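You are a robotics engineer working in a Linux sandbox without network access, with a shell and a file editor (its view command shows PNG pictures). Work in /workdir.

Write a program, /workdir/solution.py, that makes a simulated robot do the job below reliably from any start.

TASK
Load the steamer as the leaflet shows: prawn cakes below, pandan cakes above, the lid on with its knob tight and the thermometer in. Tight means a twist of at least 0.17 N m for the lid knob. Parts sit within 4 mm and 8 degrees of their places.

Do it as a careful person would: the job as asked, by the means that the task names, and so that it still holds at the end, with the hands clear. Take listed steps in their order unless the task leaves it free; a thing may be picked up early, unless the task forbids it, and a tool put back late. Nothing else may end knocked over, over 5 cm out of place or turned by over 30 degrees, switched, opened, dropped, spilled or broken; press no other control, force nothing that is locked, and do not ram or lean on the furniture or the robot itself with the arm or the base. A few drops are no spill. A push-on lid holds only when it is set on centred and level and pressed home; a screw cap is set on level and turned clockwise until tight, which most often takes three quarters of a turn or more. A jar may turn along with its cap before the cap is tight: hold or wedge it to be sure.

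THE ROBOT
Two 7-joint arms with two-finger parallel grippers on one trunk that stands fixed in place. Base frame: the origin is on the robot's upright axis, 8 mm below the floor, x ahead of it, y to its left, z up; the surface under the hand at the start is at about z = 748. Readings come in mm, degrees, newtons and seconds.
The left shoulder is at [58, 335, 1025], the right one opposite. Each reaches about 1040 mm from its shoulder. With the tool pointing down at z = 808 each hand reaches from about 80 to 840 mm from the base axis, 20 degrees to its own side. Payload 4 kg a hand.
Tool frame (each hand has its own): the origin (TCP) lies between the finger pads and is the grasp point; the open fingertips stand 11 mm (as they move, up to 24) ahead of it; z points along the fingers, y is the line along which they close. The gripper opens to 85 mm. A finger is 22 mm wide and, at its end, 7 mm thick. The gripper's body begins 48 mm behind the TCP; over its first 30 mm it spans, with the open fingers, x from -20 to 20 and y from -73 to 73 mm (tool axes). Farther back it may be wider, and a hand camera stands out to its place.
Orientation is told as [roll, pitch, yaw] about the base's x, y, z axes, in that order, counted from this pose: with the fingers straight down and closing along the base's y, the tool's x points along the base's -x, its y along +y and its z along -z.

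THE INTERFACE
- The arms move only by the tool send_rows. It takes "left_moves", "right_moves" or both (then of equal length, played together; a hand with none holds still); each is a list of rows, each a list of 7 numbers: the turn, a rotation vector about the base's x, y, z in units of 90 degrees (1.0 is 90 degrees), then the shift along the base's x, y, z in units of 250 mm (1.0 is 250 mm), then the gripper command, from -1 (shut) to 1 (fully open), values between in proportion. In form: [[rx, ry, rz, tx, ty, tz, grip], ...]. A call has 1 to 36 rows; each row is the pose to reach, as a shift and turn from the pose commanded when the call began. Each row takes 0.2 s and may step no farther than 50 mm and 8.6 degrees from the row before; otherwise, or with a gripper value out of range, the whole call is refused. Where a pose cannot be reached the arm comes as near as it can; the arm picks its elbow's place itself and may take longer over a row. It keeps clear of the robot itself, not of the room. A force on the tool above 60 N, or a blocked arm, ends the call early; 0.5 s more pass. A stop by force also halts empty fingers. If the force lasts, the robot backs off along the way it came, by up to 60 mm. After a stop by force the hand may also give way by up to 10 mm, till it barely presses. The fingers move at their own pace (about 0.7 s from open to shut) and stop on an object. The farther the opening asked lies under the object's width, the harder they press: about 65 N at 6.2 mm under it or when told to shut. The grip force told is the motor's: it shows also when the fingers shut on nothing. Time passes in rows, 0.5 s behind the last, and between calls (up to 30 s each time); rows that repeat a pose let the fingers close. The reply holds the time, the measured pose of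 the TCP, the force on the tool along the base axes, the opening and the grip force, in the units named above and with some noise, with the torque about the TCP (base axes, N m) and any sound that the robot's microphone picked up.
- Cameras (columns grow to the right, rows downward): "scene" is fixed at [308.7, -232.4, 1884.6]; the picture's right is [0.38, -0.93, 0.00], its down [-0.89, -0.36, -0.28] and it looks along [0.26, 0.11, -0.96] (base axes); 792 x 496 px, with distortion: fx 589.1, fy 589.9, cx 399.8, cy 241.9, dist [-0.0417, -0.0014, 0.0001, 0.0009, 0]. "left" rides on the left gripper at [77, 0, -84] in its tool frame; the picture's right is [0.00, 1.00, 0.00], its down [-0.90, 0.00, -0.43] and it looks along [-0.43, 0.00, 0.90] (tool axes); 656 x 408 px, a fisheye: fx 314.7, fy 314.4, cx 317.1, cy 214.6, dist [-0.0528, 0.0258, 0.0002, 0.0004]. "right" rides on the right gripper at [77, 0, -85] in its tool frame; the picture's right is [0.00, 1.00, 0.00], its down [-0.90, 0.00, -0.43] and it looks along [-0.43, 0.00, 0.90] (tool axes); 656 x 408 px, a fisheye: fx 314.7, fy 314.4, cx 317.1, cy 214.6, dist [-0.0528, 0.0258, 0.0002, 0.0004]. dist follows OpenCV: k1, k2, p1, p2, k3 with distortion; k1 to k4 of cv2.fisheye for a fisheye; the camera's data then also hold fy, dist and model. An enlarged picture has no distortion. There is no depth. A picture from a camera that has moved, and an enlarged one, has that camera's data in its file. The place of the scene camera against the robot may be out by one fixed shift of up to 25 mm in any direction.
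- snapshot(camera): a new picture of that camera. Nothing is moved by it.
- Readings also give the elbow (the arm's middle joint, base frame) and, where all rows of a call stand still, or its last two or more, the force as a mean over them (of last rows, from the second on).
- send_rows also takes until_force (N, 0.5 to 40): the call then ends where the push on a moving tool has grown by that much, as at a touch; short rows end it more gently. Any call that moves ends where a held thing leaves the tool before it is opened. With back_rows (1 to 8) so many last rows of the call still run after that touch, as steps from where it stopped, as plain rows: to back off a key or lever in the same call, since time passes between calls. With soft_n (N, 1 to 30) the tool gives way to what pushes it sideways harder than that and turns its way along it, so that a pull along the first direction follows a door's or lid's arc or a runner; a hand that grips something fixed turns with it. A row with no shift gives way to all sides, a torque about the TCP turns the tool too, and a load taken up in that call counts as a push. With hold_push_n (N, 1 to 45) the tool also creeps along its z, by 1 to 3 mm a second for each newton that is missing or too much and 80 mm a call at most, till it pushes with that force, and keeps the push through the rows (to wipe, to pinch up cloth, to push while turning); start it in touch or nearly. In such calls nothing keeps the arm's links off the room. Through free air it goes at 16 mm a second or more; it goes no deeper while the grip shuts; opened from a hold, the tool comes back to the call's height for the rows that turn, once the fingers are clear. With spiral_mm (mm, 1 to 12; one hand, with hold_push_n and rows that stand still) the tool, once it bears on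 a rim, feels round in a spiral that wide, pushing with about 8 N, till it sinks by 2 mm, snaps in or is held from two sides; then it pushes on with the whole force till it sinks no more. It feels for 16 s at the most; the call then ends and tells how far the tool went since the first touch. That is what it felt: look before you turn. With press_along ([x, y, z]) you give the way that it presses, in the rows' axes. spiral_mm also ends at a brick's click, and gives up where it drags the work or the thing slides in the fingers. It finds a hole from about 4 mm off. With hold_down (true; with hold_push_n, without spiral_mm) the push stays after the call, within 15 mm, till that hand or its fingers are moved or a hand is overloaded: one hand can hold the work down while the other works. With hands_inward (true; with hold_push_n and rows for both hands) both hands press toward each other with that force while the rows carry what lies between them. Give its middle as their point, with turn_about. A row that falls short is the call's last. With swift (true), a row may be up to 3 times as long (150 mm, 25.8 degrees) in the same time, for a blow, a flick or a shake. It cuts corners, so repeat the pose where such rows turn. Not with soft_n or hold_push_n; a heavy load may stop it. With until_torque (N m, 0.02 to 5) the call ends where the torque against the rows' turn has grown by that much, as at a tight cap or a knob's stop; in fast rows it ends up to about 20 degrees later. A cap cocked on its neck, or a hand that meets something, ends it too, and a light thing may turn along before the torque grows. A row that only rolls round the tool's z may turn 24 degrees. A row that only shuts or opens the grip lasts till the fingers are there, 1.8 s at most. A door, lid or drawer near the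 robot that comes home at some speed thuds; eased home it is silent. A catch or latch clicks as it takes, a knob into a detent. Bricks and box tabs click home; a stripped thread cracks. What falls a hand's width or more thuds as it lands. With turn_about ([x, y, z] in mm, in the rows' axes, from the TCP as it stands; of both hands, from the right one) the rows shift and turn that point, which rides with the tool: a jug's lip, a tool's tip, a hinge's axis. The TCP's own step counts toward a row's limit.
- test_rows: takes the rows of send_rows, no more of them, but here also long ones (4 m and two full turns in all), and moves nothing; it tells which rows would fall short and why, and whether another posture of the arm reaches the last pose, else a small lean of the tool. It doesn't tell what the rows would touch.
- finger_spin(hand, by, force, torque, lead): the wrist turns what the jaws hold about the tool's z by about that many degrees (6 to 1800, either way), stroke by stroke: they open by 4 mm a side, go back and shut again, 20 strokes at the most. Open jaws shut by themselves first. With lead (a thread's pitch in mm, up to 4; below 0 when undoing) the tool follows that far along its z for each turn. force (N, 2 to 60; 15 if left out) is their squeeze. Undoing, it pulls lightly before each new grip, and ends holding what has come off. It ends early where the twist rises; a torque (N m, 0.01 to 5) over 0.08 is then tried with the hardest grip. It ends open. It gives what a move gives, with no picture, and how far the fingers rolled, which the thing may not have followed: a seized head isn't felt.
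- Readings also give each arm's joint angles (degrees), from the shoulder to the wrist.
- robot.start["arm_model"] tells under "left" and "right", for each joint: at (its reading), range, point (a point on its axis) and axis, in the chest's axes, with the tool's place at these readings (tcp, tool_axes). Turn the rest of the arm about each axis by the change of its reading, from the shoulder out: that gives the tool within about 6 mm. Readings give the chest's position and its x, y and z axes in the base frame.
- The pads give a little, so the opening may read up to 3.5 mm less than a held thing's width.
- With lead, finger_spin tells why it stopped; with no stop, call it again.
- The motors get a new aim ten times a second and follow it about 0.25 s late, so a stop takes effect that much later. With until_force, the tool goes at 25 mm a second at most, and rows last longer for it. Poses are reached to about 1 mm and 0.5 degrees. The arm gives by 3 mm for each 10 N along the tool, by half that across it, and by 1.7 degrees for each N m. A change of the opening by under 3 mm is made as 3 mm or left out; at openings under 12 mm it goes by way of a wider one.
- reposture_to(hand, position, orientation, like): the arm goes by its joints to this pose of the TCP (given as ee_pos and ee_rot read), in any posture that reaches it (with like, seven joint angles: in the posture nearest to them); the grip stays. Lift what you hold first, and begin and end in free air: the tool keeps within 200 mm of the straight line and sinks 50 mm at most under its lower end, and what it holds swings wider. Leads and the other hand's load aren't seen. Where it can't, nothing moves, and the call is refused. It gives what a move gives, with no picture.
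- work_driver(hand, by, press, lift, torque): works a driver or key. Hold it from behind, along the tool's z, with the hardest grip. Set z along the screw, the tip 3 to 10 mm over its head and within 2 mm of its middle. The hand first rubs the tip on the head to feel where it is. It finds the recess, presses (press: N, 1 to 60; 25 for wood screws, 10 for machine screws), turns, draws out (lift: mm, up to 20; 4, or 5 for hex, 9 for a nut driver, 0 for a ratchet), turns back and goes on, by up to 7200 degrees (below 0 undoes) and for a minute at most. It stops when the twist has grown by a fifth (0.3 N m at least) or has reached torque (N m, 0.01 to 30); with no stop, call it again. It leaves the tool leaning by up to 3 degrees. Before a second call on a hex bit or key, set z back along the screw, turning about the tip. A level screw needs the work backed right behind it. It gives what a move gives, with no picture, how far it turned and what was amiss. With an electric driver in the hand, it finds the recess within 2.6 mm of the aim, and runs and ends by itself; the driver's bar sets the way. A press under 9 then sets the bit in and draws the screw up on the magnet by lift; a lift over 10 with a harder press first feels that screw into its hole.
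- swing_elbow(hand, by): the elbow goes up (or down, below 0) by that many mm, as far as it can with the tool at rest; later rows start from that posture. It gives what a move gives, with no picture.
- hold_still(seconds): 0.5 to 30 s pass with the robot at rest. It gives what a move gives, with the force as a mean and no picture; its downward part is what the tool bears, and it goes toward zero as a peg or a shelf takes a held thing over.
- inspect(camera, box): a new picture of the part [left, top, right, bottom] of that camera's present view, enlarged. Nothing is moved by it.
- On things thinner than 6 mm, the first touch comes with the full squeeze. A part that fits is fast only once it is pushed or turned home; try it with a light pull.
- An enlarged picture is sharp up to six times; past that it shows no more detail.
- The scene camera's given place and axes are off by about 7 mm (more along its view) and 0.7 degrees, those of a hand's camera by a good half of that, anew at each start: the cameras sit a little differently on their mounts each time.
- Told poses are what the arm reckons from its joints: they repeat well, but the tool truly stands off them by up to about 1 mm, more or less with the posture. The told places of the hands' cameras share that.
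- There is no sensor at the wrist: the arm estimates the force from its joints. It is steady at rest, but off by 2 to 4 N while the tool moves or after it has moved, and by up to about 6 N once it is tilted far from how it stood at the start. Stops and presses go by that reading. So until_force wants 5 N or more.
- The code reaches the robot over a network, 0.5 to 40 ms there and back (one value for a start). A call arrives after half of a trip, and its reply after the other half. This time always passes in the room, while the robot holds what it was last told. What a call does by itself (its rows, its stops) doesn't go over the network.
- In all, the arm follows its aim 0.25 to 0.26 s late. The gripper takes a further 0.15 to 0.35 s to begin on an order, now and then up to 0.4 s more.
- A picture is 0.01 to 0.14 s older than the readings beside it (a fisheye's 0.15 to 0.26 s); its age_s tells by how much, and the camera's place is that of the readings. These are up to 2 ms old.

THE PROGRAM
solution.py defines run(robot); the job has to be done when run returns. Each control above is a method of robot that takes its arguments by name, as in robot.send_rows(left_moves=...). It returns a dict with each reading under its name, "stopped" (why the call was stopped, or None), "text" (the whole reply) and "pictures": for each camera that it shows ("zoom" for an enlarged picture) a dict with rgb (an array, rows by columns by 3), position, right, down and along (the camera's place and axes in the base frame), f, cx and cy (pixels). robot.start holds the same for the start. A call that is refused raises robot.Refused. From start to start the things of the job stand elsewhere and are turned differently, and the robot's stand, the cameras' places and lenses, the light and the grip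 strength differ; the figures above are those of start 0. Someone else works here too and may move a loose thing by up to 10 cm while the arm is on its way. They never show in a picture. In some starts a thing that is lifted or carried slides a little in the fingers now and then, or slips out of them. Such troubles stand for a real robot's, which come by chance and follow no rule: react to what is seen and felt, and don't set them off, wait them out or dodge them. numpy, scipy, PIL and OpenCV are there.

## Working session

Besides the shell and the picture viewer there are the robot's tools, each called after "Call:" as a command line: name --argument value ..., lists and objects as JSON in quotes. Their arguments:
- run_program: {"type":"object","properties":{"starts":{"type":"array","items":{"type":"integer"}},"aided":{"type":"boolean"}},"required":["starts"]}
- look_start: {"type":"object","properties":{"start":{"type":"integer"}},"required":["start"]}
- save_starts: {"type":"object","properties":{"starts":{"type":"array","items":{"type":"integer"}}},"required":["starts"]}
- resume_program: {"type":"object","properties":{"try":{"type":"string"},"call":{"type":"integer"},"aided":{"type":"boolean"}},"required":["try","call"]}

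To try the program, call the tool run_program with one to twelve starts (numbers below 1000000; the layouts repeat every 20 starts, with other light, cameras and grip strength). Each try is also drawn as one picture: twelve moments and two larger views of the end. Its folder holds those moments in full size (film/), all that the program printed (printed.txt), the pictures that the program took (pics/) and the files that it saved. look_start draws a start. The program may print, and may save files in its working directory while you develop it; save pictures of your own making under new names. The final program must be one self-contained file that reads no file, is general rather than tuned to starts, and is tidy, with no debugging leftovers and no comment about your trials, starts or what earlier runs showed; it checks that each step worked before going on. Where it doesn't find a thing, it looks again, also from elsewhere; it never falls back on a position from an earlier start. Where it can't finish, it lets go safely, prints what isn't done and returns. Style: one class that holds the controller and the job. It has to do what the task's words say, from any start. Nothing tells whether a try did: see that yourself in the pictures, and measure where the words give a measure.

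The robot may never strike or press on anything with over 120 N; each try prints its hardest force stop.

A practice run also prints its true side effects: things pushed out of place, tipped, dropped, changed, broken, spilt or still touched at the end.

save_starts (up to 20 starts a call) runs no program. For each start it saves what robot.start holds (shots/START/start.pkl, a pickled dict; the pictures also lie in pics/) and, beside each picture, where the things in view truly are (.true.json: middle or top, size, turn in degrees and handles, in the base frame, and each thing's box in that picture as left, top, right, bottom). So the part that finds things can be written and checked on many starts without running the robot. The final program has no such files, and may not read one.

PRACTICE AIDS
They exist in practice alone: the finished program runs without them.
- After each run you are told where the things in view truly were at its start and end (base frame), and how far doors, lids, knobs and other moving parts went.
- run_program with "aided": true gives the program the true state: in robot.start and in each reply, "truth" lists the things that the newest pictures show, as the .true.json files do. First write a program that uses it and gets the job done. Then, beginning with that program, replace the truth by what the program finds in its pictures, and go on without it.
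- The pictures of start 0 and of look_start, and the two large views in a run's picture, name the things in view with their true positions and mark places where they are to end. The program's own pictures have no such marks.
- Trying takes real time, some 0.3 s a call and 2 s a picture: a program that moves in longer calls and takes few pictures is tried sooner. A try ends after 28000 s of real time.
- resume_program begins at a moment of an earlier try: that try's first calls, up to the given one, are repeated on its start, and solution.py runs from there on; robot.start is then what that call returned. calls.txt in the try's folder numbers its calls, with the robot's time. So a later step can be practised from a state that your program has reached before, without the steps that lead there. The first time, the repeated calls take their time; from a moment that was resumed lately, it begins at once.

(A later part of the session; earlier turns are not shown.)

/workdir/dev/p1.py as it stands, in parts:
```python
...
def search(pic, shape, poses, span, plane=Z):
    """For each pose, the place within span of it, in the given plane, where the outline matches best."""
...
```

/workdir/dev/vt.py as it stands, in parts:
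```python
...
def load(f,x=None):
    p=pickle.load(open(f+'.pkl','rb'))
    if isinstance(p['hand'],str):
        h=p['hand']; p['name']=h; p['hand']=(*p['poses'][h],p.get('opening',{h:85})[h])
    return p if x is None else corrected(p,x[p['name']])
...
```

```bash
cd /workdir && for r in 009 010 011; do echo "## $r"; tail -c 400 runs/${r}_start4/solution.py | tail -4; done; echo; grep -v '^\.*$' runs/010_start4/printed.txt | cut -c1-150 | grep -v "^ *\[(" | tail -62; echo; grep -v '^\.*$' runs/011_start4/printed.txt | cut -c1-140 | sed -n 8,50p
```

```text
## 009
            r=turn(180,5,hold_push_n=20,until_torque=0.4)
            if r['stopped']: break
    for j in range(12):
        turn(3,1,hold_push_n=20 if j<6 else 45)
## 010
        rel(dz=6,n=2,hold=2,tag='unload')
    for j in range(14):
        if j==7: rel(dz=-6,n=2)
        rel(3,0,3,tag='turn'); sh()
## 011
    rel(dz=-20,n=10,h='left',until_force=6); rel(dz=-10,n=3,h='left'); sh(); b.snap('scene','s'); b.snap('left','l')
    rel(w=0)
    for j in range(30):
        rel(5,0,2,tag='turn'); sh()

   43  292.6 r back [565.5, -29.2, 916.1] [0.0, -0.1, -71.9] F [-0.4, -1.8, -0.9] M [0.2, -0.2, 0.04] o 48.0 0.1  
   46  294.4 r  [565.0, -29.1, 916.2] [0.0, -0.1, -72.3] F [-1.9, -2.6, 1.2] M [0.27, -0.51, 0.03] o 34.3 87.2  
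   49  295.8 r push [565.5, -28.7, 916.1] [0.1, -0.1, -72.3] F [-2.9, -3.4, 8.3] M [0.22, -0.45, -0.01] o 34.3 86.7  
   59  299.3 r turn [566.7, -28.5, 915.5] [0.0, 0.0, 107.9] F [-0.3, -3.2, 9.0] M [0.26, 0.22, 0.02] o 34.3 87.1  
   63  300.6 r unload [565.4, -28.8, 915.6] [0.0, 0.0, 107.9] F [-0.1, -2.7, -1.1] M [0.32, -0.05, 0.06] o 34.3 87.0  
   66  301.8 r  [565.3, -28.8, 915.6] [0.0, 0.0, 107.9] F [-0.5, -2.1, -1.2] M [0.35, -0.07, 0.05] o 48.0 0.1  
   68  305.9 r back [564.8, -29.6, 915.5] [-0.1, -0.1, -72.1] F [-1.7, -0.8, 0.8] M [0.22, -0.31, -0.08] o 48.0 0.1  
   70  307.2 r  [565.0, -28.5, 916.7] [-0.1, -0.1, -72.2] F [-3.2, -2.2, 2.8] M [0.24, -0.59, -0.17] o 34.3 93.7  
   74  308.6 r push [565.6, -28.0, 916.8] [0.0, -0.1, -72.2] F [-4.0, -2.1, 10.4] M [0.05, -0.46, -0.16] o 34.3 93.6  
   85  312.1 r turn [566.3, -27.7, 916.1] [-0.1, 0.0, 107.9] F [-0.5, -3.1, 11.2] M [0.26, -0.08, 0.16] o 34.3 93.6  
   89  313.4 r unload [565.4, -28.6, 916.2] [-0.1, 0.0, 107.8] F [0.5, -0.5, 3.3] M [0.08, -0.03, 0.05] o 34.3 93.8  
   90  314.6 r  [565.2, -28.9, 915.5] [0.0, 0.0, 107.8] F [-1.8, 0.6, 0.6] M [0.03, -0.52, 0.15] o 48.0 0.0  
   92  318.7 r back [565.1, -29.0, 915.2] [0.1, 0.1, -72.1] F [-0.7, -0.6, -1.0] M [0.17, -0.31, -0.1] o 48.0 0.2  
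   95  320.2 r  [565.1, -28.8, 915.4] [0.1, 0.1, -72.1] F [-0.7, -0.8, -0.6] M [0.21, -0.32, -0.13] o 34.3 93.3  
   98  321.5 r push [565.7, -28.3, 915.4] [0.1, 0.1, -72.1] F [-1.0, -2.8, 7.2] M [0.39, -0.08, -0.06] o 34.3 93.9  
  108  325.1 r turn [566.4, -28.6, 915.0] [0.1, 0.2, 107.7] F [-1.6, -2.0, 10.3] M [-0.01, -0.08, 0.0] o 34.3 93.7  
  112  326.4 r unload [565.4, -28.5, 914.8] [0.1, 0.2, 107.7] F [-0.7, -0.2, 3.1] M [-0.13, -0.23, 0.02] o 34.3 94.2  
  113  327.5 r  [565.4, -28.5, 914.8] [0.1, 0.2, 107.7] F [-0.8, 0.0, 2.9] M [-0.12, -0.25, 0.02] o 48.0 0.6  
  116  331.7 r back [565.0, -29.7, 915.2] [-0.2, 0.1, -72.1] F [-0.8, 0.2, 1.6] M [0.07, -0.22, 0.05] o 48.0 0.0  
  119  333.5 r  [565.2, -29.2, 915.1] [-0.2, 0.1, -72.0] F [-0.1, 1.6, 1.2] M [0.0, -0.14, 0.0] o 34.3 93.6  
  123  334.8 r push [566.1, -28.8, 915.0] [-0.1, 0.1, -72.1] F [-0.8, 0.5, 8.9] M [-0.03, 0.07, -0.01] o 34.3 94.0  
  135  338.4 r turn [565.6, -28.6, 914.5] [-0.2, 0.1, 107.8] F [-3.1, -1.8, 6.7] M [0.13, -0.57, 0.05] o 34.3 93.5  
  139  339.7 r unload [565.0, -28.8, 914.5] [-0.1, 0.1, 107.9] F [-1.3, 0.3, 1.0] M [-0.06, -0.32, 0.12] o 34.3 93.2  
  141  341.0 r  [565.1, -28.9, 914.6] [-0.1, 0.1, 107.8] F [-1.0, 0.1, 0.6] M [-0.05, -0.34, 0.13] o 48.0 0.1  
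  143  345.3 r back [565.0, -28.8, 914.7] [-0.1, -0.1, -72.3] F [-0.2, -0.6, -0.9] M [0.17, -0.18, 0.16] o 48.0 0.0  
  145  346.6 r  [564.9, -28.9, 914.8] [-0.1, -0.1, -72.1] F [-0.9, -0.7, 0.8] M [0.19, -0.22, 0.23] o 34.3 93.4  
  148  347.9 r push [565.5, -28.4, 914.7] [0.0, -0.1, -72.1] F [-1.9, -1.7, 8.7] M [0.19, -0.12, 0.18] o 34.3 93.5  
  159  351.5 r turn [566.3, -28.9, 914.2] [-0.1, 0.0, 107.8] F [-1.7, -1.4, 9.9] M [-0.09, 0.0, -0.07] o 34.3 93.6  
  164  352.8 r unload [565.2, -29.0, 914.4] [-0.1, 0.0, 107.8] F [-0.3, -0.5, 0.8] M [-0.01, -0.26, -0.12] o 34.3 93.2  
  167  353.9 r  [565.1, -28.9, 914.3] [-0.1, 0.0, 107.8] F [-0.6, -0.7, 1.4] M [0.08, -0.21, -0.09] o 48.0 0.1  
  169  358.1 r back [565.2, -29.6, 914.0] [0.2, -0.1, -72.2] F [-2.2, -1.4, 1.2] M [0.26, -0.28, -0.03] o 48.0 0.0  
  173  359.9 r  [565.0, -29.1, 914.2] [0.2, -0.1, -72.2] F [-1.1, -2.2, 0.0] M [0.33, -0.21, 0.04] o 34.3 93.8  
  177  361.2 r push [565.4, -28.8, 914.2] [0.2, -0.1, -72.2] F [-2.5, -2.6, 8.7] M [0.13, -0.14, 0.01] o 34.3 93.6  
  202  368.9 r turn [565.5, -28.5, 913.7] [0.2, 0.1, 108.0] F [-3.2, -0.8, 8.1] M [0.04, -0.5, 0.03] o 34.3 93.5  
  207  370.3 r unload [565.4, -28.5, 913.7] [0.2, 0.1, 108.0] F [-2.2, -0.5, -1.0] M [0.09, -0.5, 0.03] o 34.3 93.8  
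  210  371.4 r  [565.0, -29.1, 913.8] [0.2, 0.1, 108.0] F [-1.2, 0.1, -0.8] M [0.1, -0.33, 0.09] o 48.0 0.0  
  212  375.6 r back [565.1, -28.9, 913.6] [0.0, -0.1, -72.1] F [-0.4, -0.7, 1.3] M [0.28, -0.16, -0.04] o 48.0 0.1  
  216  377.6 r  [564.9, -28.8, 913.6] [-0.1, -0.1, -72.1] F [-0.1, -0.7, 1.5] M [0.3, -0.13, -0.05] o 34.3 87.6  
  219  378.9 r push [565.4, -28.4, 913.6] [0.0, -0.1, -72.1] F [-1.1, -1.6, 9.1] M [0.22, 0.02, -0.03] o 34.3 87.1  
  243  387.4 r turn [565.7, -28.6, 913.3] [-0.1, 0.1, 108.0] F [-2.6, -1.6, 10.7] M [0.22, -0.14, 0.16] o 34.3 86.9  
  247  388.8 r unload [565.1, -28.9, 913.3] [0.0, 0.1, 107.7] F [-1.9, -1.2, 1.2] M [0.46, -0.4, -0.01] o 34.3 87.2  
  250  390.1 r  [565.0, -28.9, 913.3] [0.0, 0.0, 107.7] F [-2.3, -1.4, 1.1] M [0.47, -0.4, -0.01] o 48.0 0.1  
  252  394.2 r back [565.2, -29.4, 913.6] [0.2, 0.2, -71.9] F [-2.6, -0.6, 3.0] M [0.17, -0.56, -0.01] o 48.0 0.1  
  255  396.3 r  [565.2, -28.7, 913.2] [0.0, -0.1, -72.3] F [-0.4, -0.8, 1.5] M [0.21, -0.13, 0.04] o 34.3 87.2  
  259  397.6 r push [565.6, -28.4, 913.2] [0.1, -0.1, -72.3] F [-1.8, -2.2, 10.3] M [0.15, 0.02, 0.04] o 34.3 87.2  
  282  405.3 r turn [565.9, -28.7, 913.3] [0.0, 0.1, 108.1] F [-3.3, -0.4, 10.8] M [-0.13, -0.35, 0.0] o 34.3 87.2  
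  285  406.7 r unload [565.2, -28.5, 913.2] [0.0, 0.1, 107.9] F [-0.4, -0.1, 4.6] M [-0.09, -0.25, 0.0] o 34.3 86.9  
  289  407.8 r turn [565.1, -28.7, 913.2] [0.0, 0.1, 104.8] F [-1.1, -0.7, 4.1] M [0.23, -0.26, -0.01] o 34.3 87.3  
  291  408.9 r turn [565.0, -28.7, 913.2] [0.0, 0.1, 102.1] F [1.2, -0.9, 4.1] M [0.22, 0.06, -0.1] o 34.3 87.1  
  294  410.1 r turn [565.1, -29.1, 913.0] [0.0, 0.1, 98.8] F [-2.8, -0.5, 3.1] M [0.03, -0.36, -0.05] o 34.3 86.9  
  296  411.2 r turn [565.3, -28.4, 913.2] [0.0, 0.1, 95.6] F [-0.4, 1.7, 3.2] M [-0.12, -0.21, -0.06] o 34.3 87.0  
  299  412.3 r turn [564.5, -28.9, 913.2] [0.0, 0.1, 93.0] F [-2.1, -1.2, 1.3] M [0.14, -0.5, 0.17] o 34.3 87.0  
  302  413.5 r turn [565.0, -28.8, 913.2] [0.0, 0.1, 90.0] F [-0.3, -2.0, 1.7] M [0.3, -0.15, -0.05] o 34.3 87.3  
  305  414.6 r turn [565.1, -28.6, 913.2] [0.0, 0.1, 87.0] F [-2.9, -1.7, 3.4] M [0.35, -0.64, -0.09] o 34.3 87.2  
  308  415.5 r  [565.2, -28.5, 913.2] [0.0, 0.1, 86.9] F [-4.0, -2.3, 10.9] M [0.24, -0.47, -0.09] o 34.3 87.4  
  311  416.7 r turn [565.8, -28.4, 913.2] [0.0, 0.0, 84.1] F [-3.7, -0.4, 11.5] M [-0.12, -0.49, 0.13] o 34.3 87.2  
  315  417.8 r turn [566.2, -28.8, 913.2] [0.0, 0.0, 80.8] F [0.4, -1.9, 13.4] M [0.21, 0.02, 0.19] o 34.3 87.1  
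  318  418.9 r turn [565.6, -28.4, 913.2] [0.0, 0.0, 78.0] F [-3.4, -1.4, 11.5] M [0.01, -0.31, 0.17] o 34.3 86.6  
  321  420.1 r turn [565.9, -28.6, 913.2] [0.0, 0.0, 74.8] F [-1.1, -2.3, 9.1] M [0.32, -0.19, 0.05] o 34.3 87.0  
  324  421.2 r turn [565.7, -28.4, 913.2] [0.0, 0.0, 72.0] F [-2.3, -1.5, 11.2] M [-0.02, -0.33, -0.02] o 34.3 87.4  
  327  422.3 r turn [565.9, -28.5, 913.2] [0.0, -0.1, 68.8] F [-1.4, 1.9, 10.8] M [-0.35, -0.1, 0.16] o 34.3 87.4  
  331  423.4 r turn [565.8, -28.7, 913.2] [0.0, -0.1, 66.2] F [-1.8, -1.4, 9.6] M [0.17, -0.28, 0.29] o 34.3 87.7  

   19  439.1 l  [565.4, 46.7, 890.1] [0.6, -50.5, -90.6] F [-3.8, -1.0, 16.4] M [-0.04, -0.07, 0.47] o 13.7 0.4  
     rel 23.0 [565.0, -30.0, 868.0] -26.0 [565.0, -30.0, 894.0] [-3.8, -1.0, 16.4]
   25  440.6 r  [565.2, -29.0, 913.2] [0.1, 0.0, -69.3] F [-3.1, -1.4, -1.7] M [0.3, -0.16, 0.02] o 34.3 93.5  
   28  441.5 r turn [565.3, -29.0, 913.2] [0.2, -0.1, -73.9] F [-1.2, 0.0, 2.2] M [0.02, -0.26, 0.22] o 34.3 93.4  
     rel 19.0 [566.0, -30.0, 868.0] -26.0 [566.0, -30.0, 894.0] [-3.0, -1.6, 16.4]
   33  442.5 r turn [563.8, -28.8, 913.2] [0.1, -0.1, -78.4] F [-3.1, -1.8, 2.2] M [0.41, -0.38, 0.37] o 34.3 93.5  
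     rel 16.0 [564.0, -30.0, 868.0] -28.0 [564.0, -30.0, 894.0] [-1.0, -0.8, 16.4]
   39  443.4 r turn [562.6, -28.2, 913.2] [0.1, -0.1, -83.6] F [-5.9, -0.5, 3.4] M [-0.09, -0.3, 0.34] o 34.3 93.5  
     rel 16.0 [563.0, -29.0, 868.0] -33.0 [563.0, -29.0, 894.0] [0.1, -0.6, 16.3]
   45  444.3 r turn [561.7, -27.6, 913.4] [0.1, 0.0, -87.9] F [-6.7, -0.4, 3.7] M [0.25, -0.16, 0.65] o 34.3 93.3  
     rel 16.0 [562.0, -29.0, 868.0] -37.0 [562.0, -29.0, 894.0] [3.1, -1.9, 15.1]
   51  445.3 r turn [561.9, -27.4, 913.4] [0.0, 0.1, -92.6] F [-6.6, -1.3, 4.3] M [0.5, -0.28, 0.71] o 34.3 93.5  
     rel 16.0 [562.0, -29.0, 868.0] -42.0 [562.0, -29.0, 894.0] [5.2, -3.3, 14.7]
   57  446.2 r turn [561.6, -27.2, 913.4] [0.0, 0.1, -97.7] F [-7.7, 0.1, 5.6] M [0.17, -0.41, 0.74] o 34.3 93.7  
     rel 16.0 [561.0, -28.0, 868.0] -47.0 [561.0, -28.0, 894.0] [4.8, -3.6, 15.1]
   64  447.1 r turn [561.0, -26.8, 913.4] [-0.1, 0.2, -102.8] F [-9.7, 0.0, 4.0] M [0.28, -0.67, 0.6] o 34.3 93.8  
     rel 16.0 [561.0, -28.0, 868.0] -52.0 [561.0, -28.0, 894.0] [3.8, -4.2, 14.7]
   70  448.1 r turn [560.5, -26.3, 913.4] [-0.2, 0.1, -107.7] F [-9.0, 0.2, 3.2] M [0.25, -0.47, 0.7] o 34.3 93.6  
     rel 16.0 [560.0, -28.0, 868.0] -56.0 [560.0, -28.0, 894.0] [4.0, -3.0, 15.8]
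   77  449.0 r turn [560.8, -26.6, 913.4] [-0.2, 0.1, -112.7] F [-9.0, -1.8, 1.0] M [0.56, -0.67, 0.47] o 34.3 93.3  
     rel 16.0 [560.0, -28.0, 868.0] -61.0 [560.0, -28.0, 894.0] [3.7, -3.7, 14.7]
   84  449.9 r turn [561.0, -26.8, 913.3] [-0.2, 0.0, -118.0] F [-8.9, 0.6, 2.0] M [0.22, -0.26, 0.51] o 34.3 93.7  
     rel 16.0 [560.0, -28.0, 868.0] -66.0 [560.0, -28.0, 894.0] [4.8, -4.6, 13.5]
   91  450.9 r turn [560.8, -26.8, 913.3] [-0.2, 0.0, -122.8] F [-9.6, 1.5, 3.6] M [-0.05, -0.5, 0.65] o 34.3 93.5  
     rel 16.0 [560.0, -28.0, 868.0] -71.0 [560.0, -28.0, 894.0] [4.6, -3.2, 14.5]
   97  451.8 r turn [560.0, -26.7, 913.2] [-0.2, 0.0, -127.6] F [-5.8, -0.7, 0.7] M [0.49, 0.08, 0.6] o 34.3 93.9  
     rel 16.0 [559.0, -27.0, 868.0] -75.0 [559.0, -27.0, 894.0] [4.5, -4.2, 12.8]
  103  452.7 r turn [560.3, -26.8, 913.2] [-0.2, 0.0, -132.8] F [-7.5, 1.2, 2.0] M [0.14, -0.09, 0.67] o 34.3 93.8  
     rel 16.0 [560.0, -27.0, 868.0] -80.0 [560.0, -27.0, 894.0] [4.7, -3.1, 15.6]
  110  453.6 r turn [560.5, -27.0, 913.2] [-0.2, 0.0, -137.8] F [-8.3, 0.8, 2.6] M [0.11, -0.36, 0.72] o 34.3 93.3  
     rel 16.0 [560.0, -28.0, 868.0] -85.0 [560.0, -28.0, 894.0] [4.3, -3.1, 15.2]
  118  454.6 r turn [560.4, -27.0, 913.2] [-0.1, -0.2, -142.7] F [-9.5, -2.1, 5.9] M [0.54, -0.27, 0.49] o 34.3 93.5  
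     rel 16.0 [559.0, -27.0, 868.0] -90.0 [559.0, -27.0, 894.0] [5.0, -2.1, 16.7]
  124  455.5 r turn [559.9, -26.7, 913.2] [-0.1, -0.2, -147.7] F [-9.7, -1.4, 3.6] M [0.63, -0.46, 0.86] o 34.3 94.0  
     rel 16.0 [559.0, -27.0, 868.0] -95.0 [559.0, -27.0, 894.0] [5.1, -1.5, 16.6]
  131  456.4 r turn [560.0, -26.5, 913.2] [-0.1, -0.2, -152.7] F [-8.5, 0.3, 4.4] M [0.1, -0.2, 0.7] o 34.3 93.8  
     rel 16.0 [559.0, -27.0, 868.0] -100.0 [559.0, -27.0, 894.0] [6.6, -4.0, 14.9]
  137  457.4 r turn [560.1, -26.9, 913.2] [-0.1, -0.2, -157.5] F [-7.2, -1.6, 3.5] M [0.48, -0.17, 0.77] o 34.3 94.0  
     rel 16.0 [559.0, -27.0, 868.0] -104.0 [559.0, -27.0, 894.0] [5.7, -4.8, 14.2]
  144  458.3 r turn [560.2, -26.7, 913.2] [-0.1, -0.3, -162.8] F [-8.3, 0.7, 3.2] M [0.11, -0.27, 0.73] o 34.3 93.4  
     rel 15.0 [559.0, -27.0, 868.0] -109.0 [559.0, -27.0, 894.0] [5.7, -4.7, 14.3]
  150  459.2 r turn [560.0, -26.3, 913.2] [-0.1, -0.4, -167.7] F [-9.9, -0.3, 3.7] M [0.18, -0.25, 0.6] o 34.3 93.6  
     rel 16.0 [559.0, -26.0, 868.0] -114.0 [559.0, -26.0, 894.0] [6.0, -4.0, 14.3]
```

```bash
cd /workdir && python3 - <<'E'
import re,ast
for r in('008','009','010'):
    L=[l for l in open(f'runs/{r}_start4/printed.txt') if l.strip('.\n')]; out=[]; last=''
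    for l in L:
        if l.strip().startswith('[('):
            try: d={n:(c,y) for n,c,y in ast.literal_eval(l.strip())}
            except Exception: continue
            if 'knob' in d and ' lid' in d:
                m=re.search(r'F \[.*?, .*?, (.*?)\] M \[.*?, .*?, (.*?)\]',last)
                out.append('%d/%d(%s,%s)'%((d['knob'][1]-d[' lid'][1]+180)%360-180,d[' lid'][1],*(m.groups() if m else('',''))))
        else: last=l
    print(r,' '.join(out))
E
tail -22 runs/009_start4/solution.py; tail -8 runs/008_start4/solution.py;  grep -v '^\.*$' runs/008_start4/printed.txt | cut -c1-420 | tail -8
```

```text
008 
009 
010 16/-85(1.7,0.09) -55/-86(2.5,-0.07) 126/-87(8.5,-0.12) -54/-87(9.0,0.02) 127/-88(11.2,0.16) -53/-88(10.3,0.0) 129/-90(6.7,0.05) -51/-90(9.9,-0.07) 131/-92(8.1,0.03) 27/-168(10.7,0.16) 24/15(10.8,0.0) 24/12(4.1,-0.01) 24/9(4.1,-0.1) 24/6(3.1,-0.05) 25/2(3.2,-0.06) 24/0(1.3,0.17) 24/-3(1.7,-0.05) 24/-6(3.4,-0.09) 23/-8(11.5,0.13) 23/-11(13.4,0.19) 23/-14(11.5,0.17) 23/-17(9.1,0.05) 23/-20(11.2,-0.02) 23/-23(10.8,0.16) 22/-25(9.6,0.29)
    def fine(s,h,p,R=None):
        for i in range(3):
            if np.linalg.norm(s.pose(h)[0]-p)<0.3: break
            s.move(h,p,R,hold=1,tag='fine')
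def u2(a): return np.array([np.cos(np.radians(a)),np.sin(np.radians(a)),0])
Z=np.array([0,0,1.])
def run(robot):
    b=B(robot); h='right'; b.g[h]=-1
    def sh(): print('    ',b.r['right_joint angles'],[(t['name'][-4:],t['centre'],t['yaw']) for t in b.truth if 'cake' not in t['name'] and 'pot' not in t['name'] and abs(t['centre'][1]+29)<20])
    def turn(a,rate,tag='turn',**kw):
        n=int(round(abs(a)/rate)); r=b.take(robot.send_rows(right_moves=[[0,0,-(i+1)*a/n/90,0,0,0,b.g[h]] for i in range(n)],**kw),h,tag); sh(); return r
    def push(f,n=8): b.take(robot.send_rows(right_moves=[[0,0,0,0,0,0,b.g[h]]]*n,hold_push_n=f),h,'push')
    b.move(h,d=-Z*16,step=1,until_force=6); sh()
    push(8); turn(72,8,hold_push_n=8)
    for k in range(12):
        b.move(h,d=Z*0.3*b.r['right_contact_force'][2]); b.move(h,w=50); turn(-180,10,'back'); b.move(h,w=0); push(20)
        if k<6: turn(180,10,hold_push_n=20)
        else:
            r=turn(180,5,hold_push_n=20,until_torque=0.4)
            if r['stopped']: break
    for j in range(12):
        turn(3,1,hold_push_n=20 if j<6 else 45)
        if k<4: turn(270,15,25)
        else:
            for j in range(3):
                r=turn(90,2.5,25,until_torque=0.4)
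                if r['stopped']: break
            if r['stopped']: break
    for j in range(12):
        turn(3,1,25 if j<6 else 45)
    return s.take(s.robot.send_rows(**{h+'_moves':rows},**kw),h,tag)
                  ~~~~~~~~~~~~~~~~~^^^^^^^^^^^^^^^^^^^^^^^^^^
           ~~~~~~~~~~~~^^
Refused: row 1 steps farther than a row can; nothing moved
```

```bash
cd /workdir && python3 - <<'E'
import re,ast
for r in('007','008','009','010'):
    L=[l for l in open(f'runs/{r}_start4/printed.txt') if l.strip('.\n')]; out=[]; last=''
    for l in L:
        if '[(' in l:
            try: A=ast.literal_eval(l[l.index('[('):].strip()); d={n:(c,y) for n,c,y in A}
            except Exception: continue
            if 'knob' in d and ' lid' in d:
                m=re.search(r'F \[.*?, .*?, (.*?)\] M \[.*?, .*?, (.*?)\]',last)
                out.append('%d/%d z%d (%s,%s)'%((d['knob'][1]-d[' lid'][1]+180)%360-180,d[' lid'][1],d['knob'][0][2],*(m.groups() if m else('',''))))
        else: last=l
    print(r,' | '.join(out), A if out else '')
E
grep -v '^\.*$' runs/009_start4/printed.txt | cut -c1-330 | tail -12; grep -v '^\.*$' runs/007_start4/printed.txt | cut -c1-420 | tail -14
```

```text
007  
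008 16/-85 z898 (1.7,0.06) | -73/-86 z898 (6.1,0.16) | 18/-86 z897 (24.4,0.09) [(' pot', [565.0, -29.0, 774.0], -85.0), ('tier', [567.0, -28.0, 827.0], -85.0), (' lid', [568.0, -28.0, 868.0], -86.0), ('knob', [568.0, -28.0, 897.0], -68.0)]
009 16/-85 z898 (2.3,0.02) | -55/-86 z898 (8.6,0.18) | -55/-86 z898 (1.7,0.1) | 126/-87 z898 (25.0,0.04) | 126/-87 z898 (0.4,-0.09) | -55/-87 z897 (22.9,-0.17) | -55/-87 z897 (1.2,-0.02) | 127/-88 z897 (20.5,-0.01) | 127/-88 z897 (1.5,0.04) | -54/-88 z896 (21.2,0.05) | -54/-31 z896 (3.8,-0.13) | -94/-173 z896 (21.8,0.11) | -95/-90 z896 (9.2,0.01) | -138/134 z896 (19.0,0.17) | -139/-108 z896 (9.0,0.0) | 162/130 z896 (20.2,0.3) | 162/-121 z896 (8.0,-0.03) | 152/-127 z896 (0.2,0.02) | 150/-128 z896 (19.0,0.03) | 148/-129 z896 (18.2,-0.02) | 145/-129 z896 (20.6,0.09) | 143/-130 z896 (21.7,0.17) | 141/-131 z896 (19.9,-0.02) | 138/-131 z896 (20.1,0.12) | 136/-132 z896 (40.7,0.01) | 133/-132 z896 (45.3,0.07) | 130/-132 z896 (43.0,0.24) | 127/-132 z896 (45.1,-0.06) | 124/-132 z896 (45.9,0.23) | 121/-132 z896 (43.4,0.19) [('tier', [568.0, -29.0, 827.0], 109.0), (' lid', [569.0, -29.0, 868.0], -132.0), ('knob', [569.0, -29.0, 896.0], -11.0)]
010 16/-85 z898 (1.7,0.09) | -55/-86 z898 (2.5,-0.07) | 126/-87 z898 (8.5,-0.12) | -54/-87 z897 (9.0,0.02) | 127/-88 z897 (11.2,0.16) | -53/-88 z896 (10.3,0.0) | 129/-90 z896 (6.7,0.05) | -51/-90 z895 (9.9,-0.07) | 131/-92 z895 (8.1,0.03) | 27/-168 z894 (10.7,0.16) | 24/15 z894 (10.8,0.0) | 24/12 z894 (4.1,-0.01) | 24/9 z894 (4.1,-0.1) | 24/6 z894 (3.1,-0.05) | 25/2 z894 (3.2,-0.06) | 24/0 z894 (1.3,0.17) | 24/-3 z894 (1.7,-0.05) | 24/-6 z894 (3.4,-0.09) | 23/-8 z894 (11.5,0.13) | 23/-11 z894 (13.4,0.19) | 23/-14 z894 (11.5,0.17) | 23/-17 z894 (9.1,0.05) | 23/-20 z894 (11.2,-0.02) | 23/-23 z894 (10.8,0.16) |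 22/-25 z894 (9.6,0.29) [('tier', [566.0, -29.0, 827.0], -87.0), (' lid', [565.0, -30.0, 868.0], -25.0), ('knob', [565.0, -30.0, 894.0], -3.0)]
  517  405.2 r turn [571.1, -23.6, 889.0] [0.6, 0.5, -106.4] F [-7.5, -5.0, 40.7] M [-0.14, 0.45, 0.01] o 35.5 91.6  
     [23.4, 47.1, -15.5, 66.0, 12.3, 67.8, 34.9] [('tier', [568.0, -30.0, 827.0], 110.0), (' lid', [569.0, -30.0, 868.0], -132.0), ('knob', [569.0, -30.0, 896.0], 4.0)]
  522  406.3 r turn [571.5, -23.6, 888.8] [0.7, 0.5, -109.6] F [-6.9, -5.7, 45.3] M [-0.12, 0.25, 0.07] o 36.0 91.0  
     [23.9, 47.0, -14.6, 66.1, 11.8, 67.5, 32.0] [('tier', [568.0, -30.0, 827.0], 110.0), (' lid', [569.0, -30.0, 868.0], -132.0), ('knob', [569.0, -30.0, 896.0], 1.0)]
  526  407.4 r turn [571.9, -23.7, 888.7] [1.0, 0.6, -112.5] F [-5.9, -4.7, 43.0] M [-0.24, 0.26, 0.24] o 36.5 90.4  
     [24.3, 46.8, -13.8, 66.3, 11.4, 67.1, 29.3] [('tier', [568.0, -30.0, 827.0], 110.0), (' lid', [569.0, -30.0, 868.0], -132.0), ('knob', [569.0, -30.0, 896.0], -2.0)]
  531  408.8 r turn [572.3, -23.8, 888.5] [1.1, 0.7, -115.6] F [-5.4, -5.6, 45.1] M [-0.39, 0.26, -0.06] o 36.7 89.8  
     [24.7, 46.6, -13.0, 66.6, 10.9, 66.7, 26.5] [('tier', [568.0, -30.0, 827.0], 110.0), (' lid', [569.0, -30.0, 868.0], -132.0), ('knob', [569.0, -30.0, 896.0], -5.0)]
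  537  409.9 r turn [572.6, -23.5, 888.1] [1.3, 0.8, -118.2] F [-8.2, -5.1, 45.9] M [-0.34, -0.23, 0.23] o 37.2 90.2  
     [25.1, 46.5, -12.3, 66.7, 10.5, 66.6, 24.1] [('tier', [568.0, -29.0, 827.0], 109.0), (' lid', [569.0, -29.0, 868.0], -132.0), ('knob', [569.0, -29.0, 896.0], -8.0)]
  543  411.0 r turn [572.9, -23.3, 888.1] [1.2, 0.8, -121.2] F [-6.7, -5.3, 43.4] M [-0.08, 0.05, 0.19] o 36.7 89.8  
     [25.5, 46.5, -11.5, 66.6, 9.9, 66.6, 21.5] [('tier', [568.0, -29.0, 827.0], 109.0), (' lid', [569.0, -29.0, 868.0], -132.0), ('knob', [569.0, -29.0, 896.0], -11.0)]
   TRUE steamer lid [564.0, -29.0, 868.0] -177.0 0 [842.0, 894.0] {}
   TRUE lid knob [564.0, -29.0, 897.0] -162.0 0 [886.0, 909.0] {}
  120  342.2 r  [563.7, -30.4, 918.4] [0.4, 0.8, 86.3] F [-1.9, -1.4, 0.3] M [0.2, -0.19, -0.14] o 49.2 0.1  ['fingers rolled: 360.0', 'strokes: 3']
   TRUE steamer lid [562.0, -30.0, 868.0] 123.0 0 [842.0, 894.0] {}
   TRUE lid knob [562.0, -30.0, 897.0] -162.0 0 [885.0, 908.0] {}
  170  376.9 r  [563.2, -30.3, 920.1] [0.6, 1.0, 86.4] F [-3.6, 0.4, 0.1] M [0.03, -0.72, 0.06] o 49.9 0.1  ['fingers rolled: 360.0', 'strokes: 3']
   TRUE steamer lid [563.0, -30.0, 868.0] 106.0 0 [842.0, 894.0] {}
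   TRUE lid knob [563.0, -30.0, 896.0] -163.0 0 [884.0, 907.0] {}
  218  412.0 r  [563.0, -29.7, 921.1] [0.6, 0.9, 86.4] F [-1.8, -0.2, 0.6] M [0.06, -0.22, -0.06] o 49.2 0.2  ['fingers rolled: 360.0', 'strokes: 3']
   TRUE steamer lid [563.0, -29.0, 868.0] 71.0 0 [842.0, 894.0] {}
   TRUE lid knob [563.0, -29.0, 895.0] -163.0 0 [883.0, 907.0] {}
  268  446.8 r  [561.1, -28.2, 921.2] [0.6, 0.8, 86.4] F [-1.0, -0.7, 1.5] M [0.11, -0.18, -0.02] o 48.5 0.0  ['fingers rolled: 360.0', 'strokes: 3']
   TRUE steamer lid [561.0, -28.0, 868.0] 163.0 0 [842.0, 894.0] {}
   TRUE lid knob [561.0, -28.0, 894.0] -164.0 0 [883.0, 906.0] {}
```

```bash
cd /workdir && grep -v '^\.*$' runs/012_start4/printed.txt | cut -c1-230 | head -64; grep -n "def down" -A3 dev/base.py
```

```text
    3  424.4 r  [565.4, -28.7, 913.2] [0.0, -0.1, 66.0] F [-2.1, 0.2, 1.8] M [0.13, -0.62, 0.12] o 34.3 87.2  
    6  425.7 r  [565.0, -29.0, 912.6] [0.0, 0.0, 66.0] F [-1.4, -0.8, 0.9] M [0.17, -0.12, 0.0] o 48.0 0.1  
    7  426.8 r  [565.2, -29.3, 992.7] [-0.1, -0.1, 66.0] F [-1.3, 0.9, -0.2] M [-0.09, -0.2, 0.03] o 48.0 0.1  
    9  430.0 r  [530.3, -116.3, 990.0] [0.0, 22.8, 167.8] F [-1.7, -1.1, -0.6] M [0.25, -0.22, 0.03] o 48.0 0.1  
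   11  433.5 r  [495.8, -205.8, 986.0] [0.3, 45.0, -90.0] F [-0.5, -1.4, 0.9] M [0.1, -0.16, 0.07] o 24.0 0.0  
   11  434.9 r  [496.3, -217.3, 826.6] [-0.4, 44.9, -90.2] F [-2.5, -1.3, 2.1] M [0.11, -0.32, -0.18] o 24.0 0.1  
   12  436.4 r  [496.1, -218.8, 776.1] [-0.4, 44.7, -90.3] F [1.0, -0.5, 3.9] M [-0.23, -0.08, 0.08] o 24.0 0.0  
   13  437.9 r  [496.3, -218.7, 776.5] [0.2, 44.9, -89.7] F [-1.0, -2.2, 2.0] M [-0.02, -0.36, -0.06] o 3.6 89.1  
   TRUE thermometer [497.0, -205.0, 758.0] -64.0 180 [736.0, 779.0] {}
   TRUE thermometer rest [644.0, -465.0, 758.0] -89.0 90 [736.0, 780.0] {}
   14  439.1 r  [496.0, -219.2, 826.2] [0.2, 44.9, -89.8] F [-0.5, -0.9, 0.3] M [0.16, -0.17, -0.14] o 3.6 89.1  
   TRUE thermometer [496.0, -206.0, 807.0] -64.0 180 [786.0, 828.0] {}
   TRUE thermometer rest [644.0, -465.0, 758.0] -89.0 90 [736.0, 780.0] {}
   19  442.8 r  [599.2, -265.1, 826.9] [0.0, -45.0, -90.1] F [-3.0, -0.6, 1.2] M [0.51, -0.33, 0.23] o 3.6 88.6  
   25  444.1 r  [606.3, -261.7, 790.7] [0.2, -38.2, -89.8] F [1.3, -3.1, 26.6] M [4.13, 1.07, -0.29] o 3.6 88.8  
   TRUE thermometer [607.0, -279.0, 775.0] -14.0 97 [750.0, 800.0] {}
   TRUE thermometer rest [644.0, -465.0, 758.0] -89.0 90 [736.0, 780.0] {}
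   27  444.8 r  [605.9, -262.7, 789.9] [0.1, -38.2, -89.9] F [-2.0, 2.0, -1.5] M [-0.2, -0.22, 0.04] o 3.6 89.2 stopped in row 1 (right hand): the force on the tool changed by as much as was asked; the commanded pose now lies on t
   TRUE thermometer [606.0, -280.0, 774.0] -14.0 97 [749.0, 799.0] {}
   TRUE thermometer rest [644.0, -465.0, 758.0] -89.0 90 [736.0, 780.0] {}
   29  446.0 r  [605.9, -262.0, 789.8] [0.1, -38.2, -89.9] F [-0.3, 0.2, 0.5] M [0.23, 0.06, -0.17] o 19.9 0.0  
   30  447.4 r  [605.9, -262.4, 880.3] [0.2, -38.1, -89.9] F [-0.2, -0.5, -0.9] M [0.15, 0.08, -0.01] o 19.9 0.1  
   32  450.4 r  [600.4, -309.7, 833.6] [0.1, 55.9, -89.7] F [-0.9, -2.1, 3.4] M [0.04, -0.24, -0.02] o 54.7 0.0  
   34  452.0 r  [600.1, -310.7, 761.4] [-0.4, 56.1, -90.2] F [0.2, -1.7, 2.9] M [-0.1, -0.19, 0.02] o 54.7 0.1  
   34  453.1 r  [600.3, -310.3, 762.7] [-0.3, 56.1, -90.0] F [-0.6, -0.5, 3.0] M [0.32, -0.25, -0.08] o 28.1 0.9  
   TRUE thermometer [600.0, -317.0, 757.0] -105.0 180 [736.0, 778.0] {}
   36  455.0 r  [599.7, -310.9, 961.7] [-0.5, 56.0, -90.2] F [-1.4, -2.2, 0.7] M [0.14, -0.25, -0.14] o 28.1 0.1  
Traceback (most recent call last):
  File "solution.py", line 94, in run
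    l=b.T('steamer lid')[0]; g=np.array([*l['centre'][:2],842.3+32])+56*u2(l['yaw'])
      ~~~~~~~~~~~~~~~~~~^^^
IndexError: list index out of range
6:def down(yaw,tilt=0): return rotv([0,0,yaw])@rotv([0,tilt,0])@R0
7-def project(pic,P):
8-    P=np.asarray(P,float); d=P-pic['position']
9-    x,y,z=d@pic['right'],d@pic['down'],d@pic['along']
```

```bash
cd /workdir && python3 - <<'E'
import pickle,numpy as np
np.set_printoptions(precision=0,suppress=True,linewidth=200)
for s in list(range(20))+[214,234,254]:
    st=pickle.load(open(f'shots/{s}/start.pkl','rb'))
    print(s,*[np.array(st[h+k]).astype(int) for h in('left','right') for k in('_ee_pos','_joint angles')])
m=st['arm_model']['left']; print(m.keys() if isinstance(m,dict) else m)
print([ (j['range']) for j in m['joints']] if 'joints' in m else m)
E
grep -h "" runs/018_start14/log.txt | cut -c1-200 | head -24
```

```text
0 [ 489  236 1055] [-19  24 -47  81  18  81 151] [ 508 -191 1031] [ -8  28 -41  79  18  79 146]
1 [ 442  123 1088] [  8  19 -28  77   9  85 143] [ 458 -292 1046] [-43  35 -84  89  35  86 138]
2 [ 517  166 1008] [ -4  31 -40  78  20  77 143] [ 477 -260  998] [-35  37 -74  92  36  78 135]
3 [ 420  186 1090] [ -6  13 -35  85   7  83 150] [ 429 -166 1081] [ -5  16 -40  84  10  82 145]
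4 [ 484  247 1067] [-31  33 -74  80  32  89 139] [ 434 -151 1070] [ -2  18 -39  84  11  81 143]
5 [ 488  334 1030] [-45  40 -82  86  39  87 143] [ 373  -39 1080] [ 37  16  -7  81   1  82 135]
6 [ 497  339 1057] [-44  46 -92  81  46  97 138] [ 443 -123 1036] [  8  20 -29  85  10  76 142]
7 [ 472  268 1048] [-33  28 -66  86  25  82 146] [ 432 -157 1076] [ -4  17 -39  84  11  82 144]
8 [ 428  165 1055] [ -1  16 -33  88   9  78 146] [ 480 -253 1045] [-23  24 -50  85  18  79 151]
9 [ 524  142 1016] [  1  32 -36  74  18  79 143] [ 477 -259 1052] [-32  30 -69  84  28  84 143]
10 [ 494  224 1013] [-18  28 -50  85  22  76 146] [ 431 -158 1087] [ -4  17 -40  82  11  84 144]
11 [ 484  246 1008] [-27  31 -62  89  28  76 142] [ 443 -120 1079] [  9  19 -28  78   9  83 142]
12 [ 435  147 1053] [ -2  19 -39  86  12  78 142] [ 426 -173 1068] [-15  19 -53  87  15  81 141]
13 [ 521  347 1026] [-40  39 -72  81  37  86 150] [ 445 -115 1050] [  6  21 -33  82  12  79 139]
14 [ 424  339 1062] [119 -41  76  96  40  94 135] [535 -92 997] [ 11  35 -28  70  16  78 141]
15 [ 499  212 1034] [-19  31 -58  81  26  81 141] [ 518 -163 1041] [ -4  30 -42  73  20  82 143]
16 [ 483  250 1018] [-22  25 -49  88  20  74 150] [ 499 -215 1025] [-21  33 -62  82  29  81 139]
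17 [489 235 994] [-23  30 -56  89  26  73 143] [ 438 -138 1078] [  0  19 -39  81  12  83 141]
18 [ 519  162 1009] [ -5  32 -44  78  22  77 141] [ 405 -217 1102] [-35  18 -73  87  18  87 142]
19 [ 523  145 1007] [  1  31 -35  76  18  77 143] [ 475 -352 1038] [  41   23   64   91  -21   79 -154]
214 [ 472  411 1009] [  35   29   72   94  -28   77 -138] [ 527 -129 1019] [  2  33 -37  72  19  80 141]
234 [ 453  298 1070] [-42  25 -71  87  24  84 150] [ 535  -95 1004] [ 11  34 -27  69  15  79 142]
254 [ 517  320 1009] [-32  32 -56  84  27  77 154] [ 453  -77 1058] [ 21  23 -17  76   6  81 141]
dict_keys(['at', 'range', 'point', 'axis', 'slides', 'tcp', 'tool_axes'])
{'at': [-32.92, 32.66, -56.76, 84.3, 27.49, 77.85, 154.55], 'range': [[-175.0, 175.0], [-126.0, 126.0], [-175.0, 175.0], [2.0, 145.0], [-175.0, 175.0], [-117.0, 117.0], [-175.0, 175.0]], 'point': [[60.0, 330.0, -128.4], [57.1, 334.5, 0.0], [148.9, 401.6, 177.1], [242.4, 457.9, 357.1], [424.5, 365.0, 316.0], [517.9, 320.3, 293.7], [517.8, 320.2, 126.3]], 'axis': [[0.0, 0.0, -1.0], [-0.5434, 0.8395, 0.0], [0.453, 0.2933, 0.8419], [0.2931, 0.8428, -0.4513], [0.8827, -0.4199, -0.2108], [0.4295, 0.903, -0.0002], [-0.0004, 0.0, -1.0]], 'slides': [False, False, False, False, False, False, False], 'tcp': [517.7, 320.2, -15.8], 'tool_axes': [[-1.0, -0.0002, 0.0004], [-0.0002, 1.0, 0.0], [-0.0004, 0.0, -1.0]]}
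[119.7, -41.5, 76.0, 96.4, 40.1, 94.3, 135.4] [204.8, 563.1, 1344.1]
   1   2.6 l swing [ 424.9  339.3 1063. ] err [ 0.3 -0.2  0.2] 0.1 F [-1.0, 0.8, 1.1] M [0.02, -0.15, -0.04] o 85.1 0.1 j [131 -11 127  96   9  78 174]  ['left hand out of reach, approached as far as 
[119.1, 375.0, 1438.8]
[11.1, 35.4, -28.6, 70.3, 16.4, 78.2, 141.6] [298.3, -290.1, 1370.0]
   2   3.8 r swing [535.2 -92.8 997.4] err [0.  0.  0.1] 0.0 F [1.3, 0.3, -0.9] M [0.08, -0.01, 0.02] o 85.1 0.0 j [ 17  34 -17  71  10  77 146]  ['right hand out of reach, approached as far as the ar
[282.9, -268.0, 1376.1]
   4   8.5 r  [ 457.5 -373.5 1045.7] err [ 0.1 -0.2  0.3] 0.1 F [0.2, 0.9, -0.2] M [-0.22, -0.14, -0.06] o 85.1 0.1 j [ 9 13 20 92 -5 76 27]  
   5   9.4 r  [ 449.9 -400.2 1050.1] err [-0.1 -0.2  0.1] 0.2 F [-0.6, 1.1, -0.9] M [-0.11, -0.09, -0.05] o 85.1 0.1 j [ 8 13 23 92 -5 76 16]  
   8  13.7 l  [ 450.    99.7 1099.7] err [ 0.  -0.3 -0.3] 0.4 F [-0.8, 1.5, -0.1] M [-0.3, -0.03, 0.0] o 85.1 0.1 j [173 -27 120  74  24  91 -19]  
   9  16.1 l  [ 449.9  150.4 1149.4] err [-0.1  0.4 -0.6] 0.1 F [-1.0, -0.2, 0.9] M [0.08, -0.18, 0.07] o 85.1 0.0 j [159 -31 100  70  31 102  39]  
  11  17.2 l  [ 449.6  168.4 1167.8] err [ -0.4 -31.6 -32.2] 28.8 F [-0.2, 0.3, 1.4] M [-0.08, -0.16, -0.02] o 85.1 0.1 j [175 -32 108  62  42 117  39]  ['left hand out of reach, approached as far as 
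  13  18.1 l  [ 473.7  170.4 1158. ] err [-126.3  -29.6    8. ] 45.1 F [0.4, 0.2, 0.2] M [0.02, 0.17, -0.01] o 85.1 0.0 j [175 -36 108  59  44 117  34]  ['left hand out of reach, approached as far as 
  16  21.1 l  [ 324.6  220.9 1058.4] err [-125.4  -29.1    8.4] 45.3 F [0.3, -0.1, -0.4] M [-0.03, 0.07, 0.1] o 85.1 0.0 j [ 98 -24  27 130  47  71 -49]  
  18  24.9 r  [ 500.6 -400.4 1100.3] err [ 0.6 -0.4  0.3] 0.1 F [-0.1, 1.4, 0.5] M [-0.04, 0.25, -0.09] o 85.1 0.2 j [18 24 10 76 29 92 69]  
  22  31.6 r  [ 649.7 -300.3 1050.4] err [-0.3 -0.3  0.4] 0.3 F [0.4, -0.5, -1.1] M [0.19, -0.22, -0.08] o 85.1 0.0 j [ -10   28  -22  134  168   63 -166]  
  26  35.4 r  [ 449.5 -400.2 1050.7] err [-0.5 -0.2  0.7] 0.2 F [1.1, -0.1, 1.0] M [0.19, -0.05, 0.0] o 85.1 0.0 j [  10   13   25   92  175  -76 -164]  
  27  36.6 l swing [ 324.5  220.5 1058.3] err [-125.5  -29.5    8.3] 45.3 F [0.5, -0.1, -0.7] M [0.18, -0.2, 0.08] o 85.1 0.2 j [ 86 -22  20 130  44  66 -44]  ['left hand out of reach, approached as f
[56.0, 486.0, 1415.1]
  27  38.0 l swing [ 323.6  220.3 1058.3] err [-126.4  -29.7    8.3] 45.3 F [0.2, -0.4, -0.3] M [0.1, 0.13, 0.17] o 85.1 0.0 j [ 68 -20   9 130  39  60 -36]  ['left hand out of reach, approached as fa
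[9.9, 463.9, 1421.0]
  28  38.8 l swing [ 323.7  220.3 1058.3] err [-126.3  -29.7    8.3] 45.3 F [0.1, -0.4, 0.1] M [0.11, 0.14, 0.17] o 85.1 0.1 j [ 68 -20   9 130  39  60 -36]  ['left hand out of reach, approached as fa
[9.9, 463.9, 1421.0]
  29  39.5 l  [ 323.4  220.3 1078.6] err [-126.6  -29.7    8.6] 45.2 F [-0.6, -0.5, -0.9] M [0.12, -0.18, 0.05] o 85.1 0.1 j [ 68 -21   8 126  38  64 -33]  
  29  40.4 r swing [ 449.7 -400.  1050.3] err [-0.3  0.   0.3] 0.2 F [0.4, 0.6, -0.3] M [0.04, -0.12, -0.1] o 85.1 0.0 j [   9   13   25   92  175  -76 -164]  ['right hand out of reach, approached as 
```

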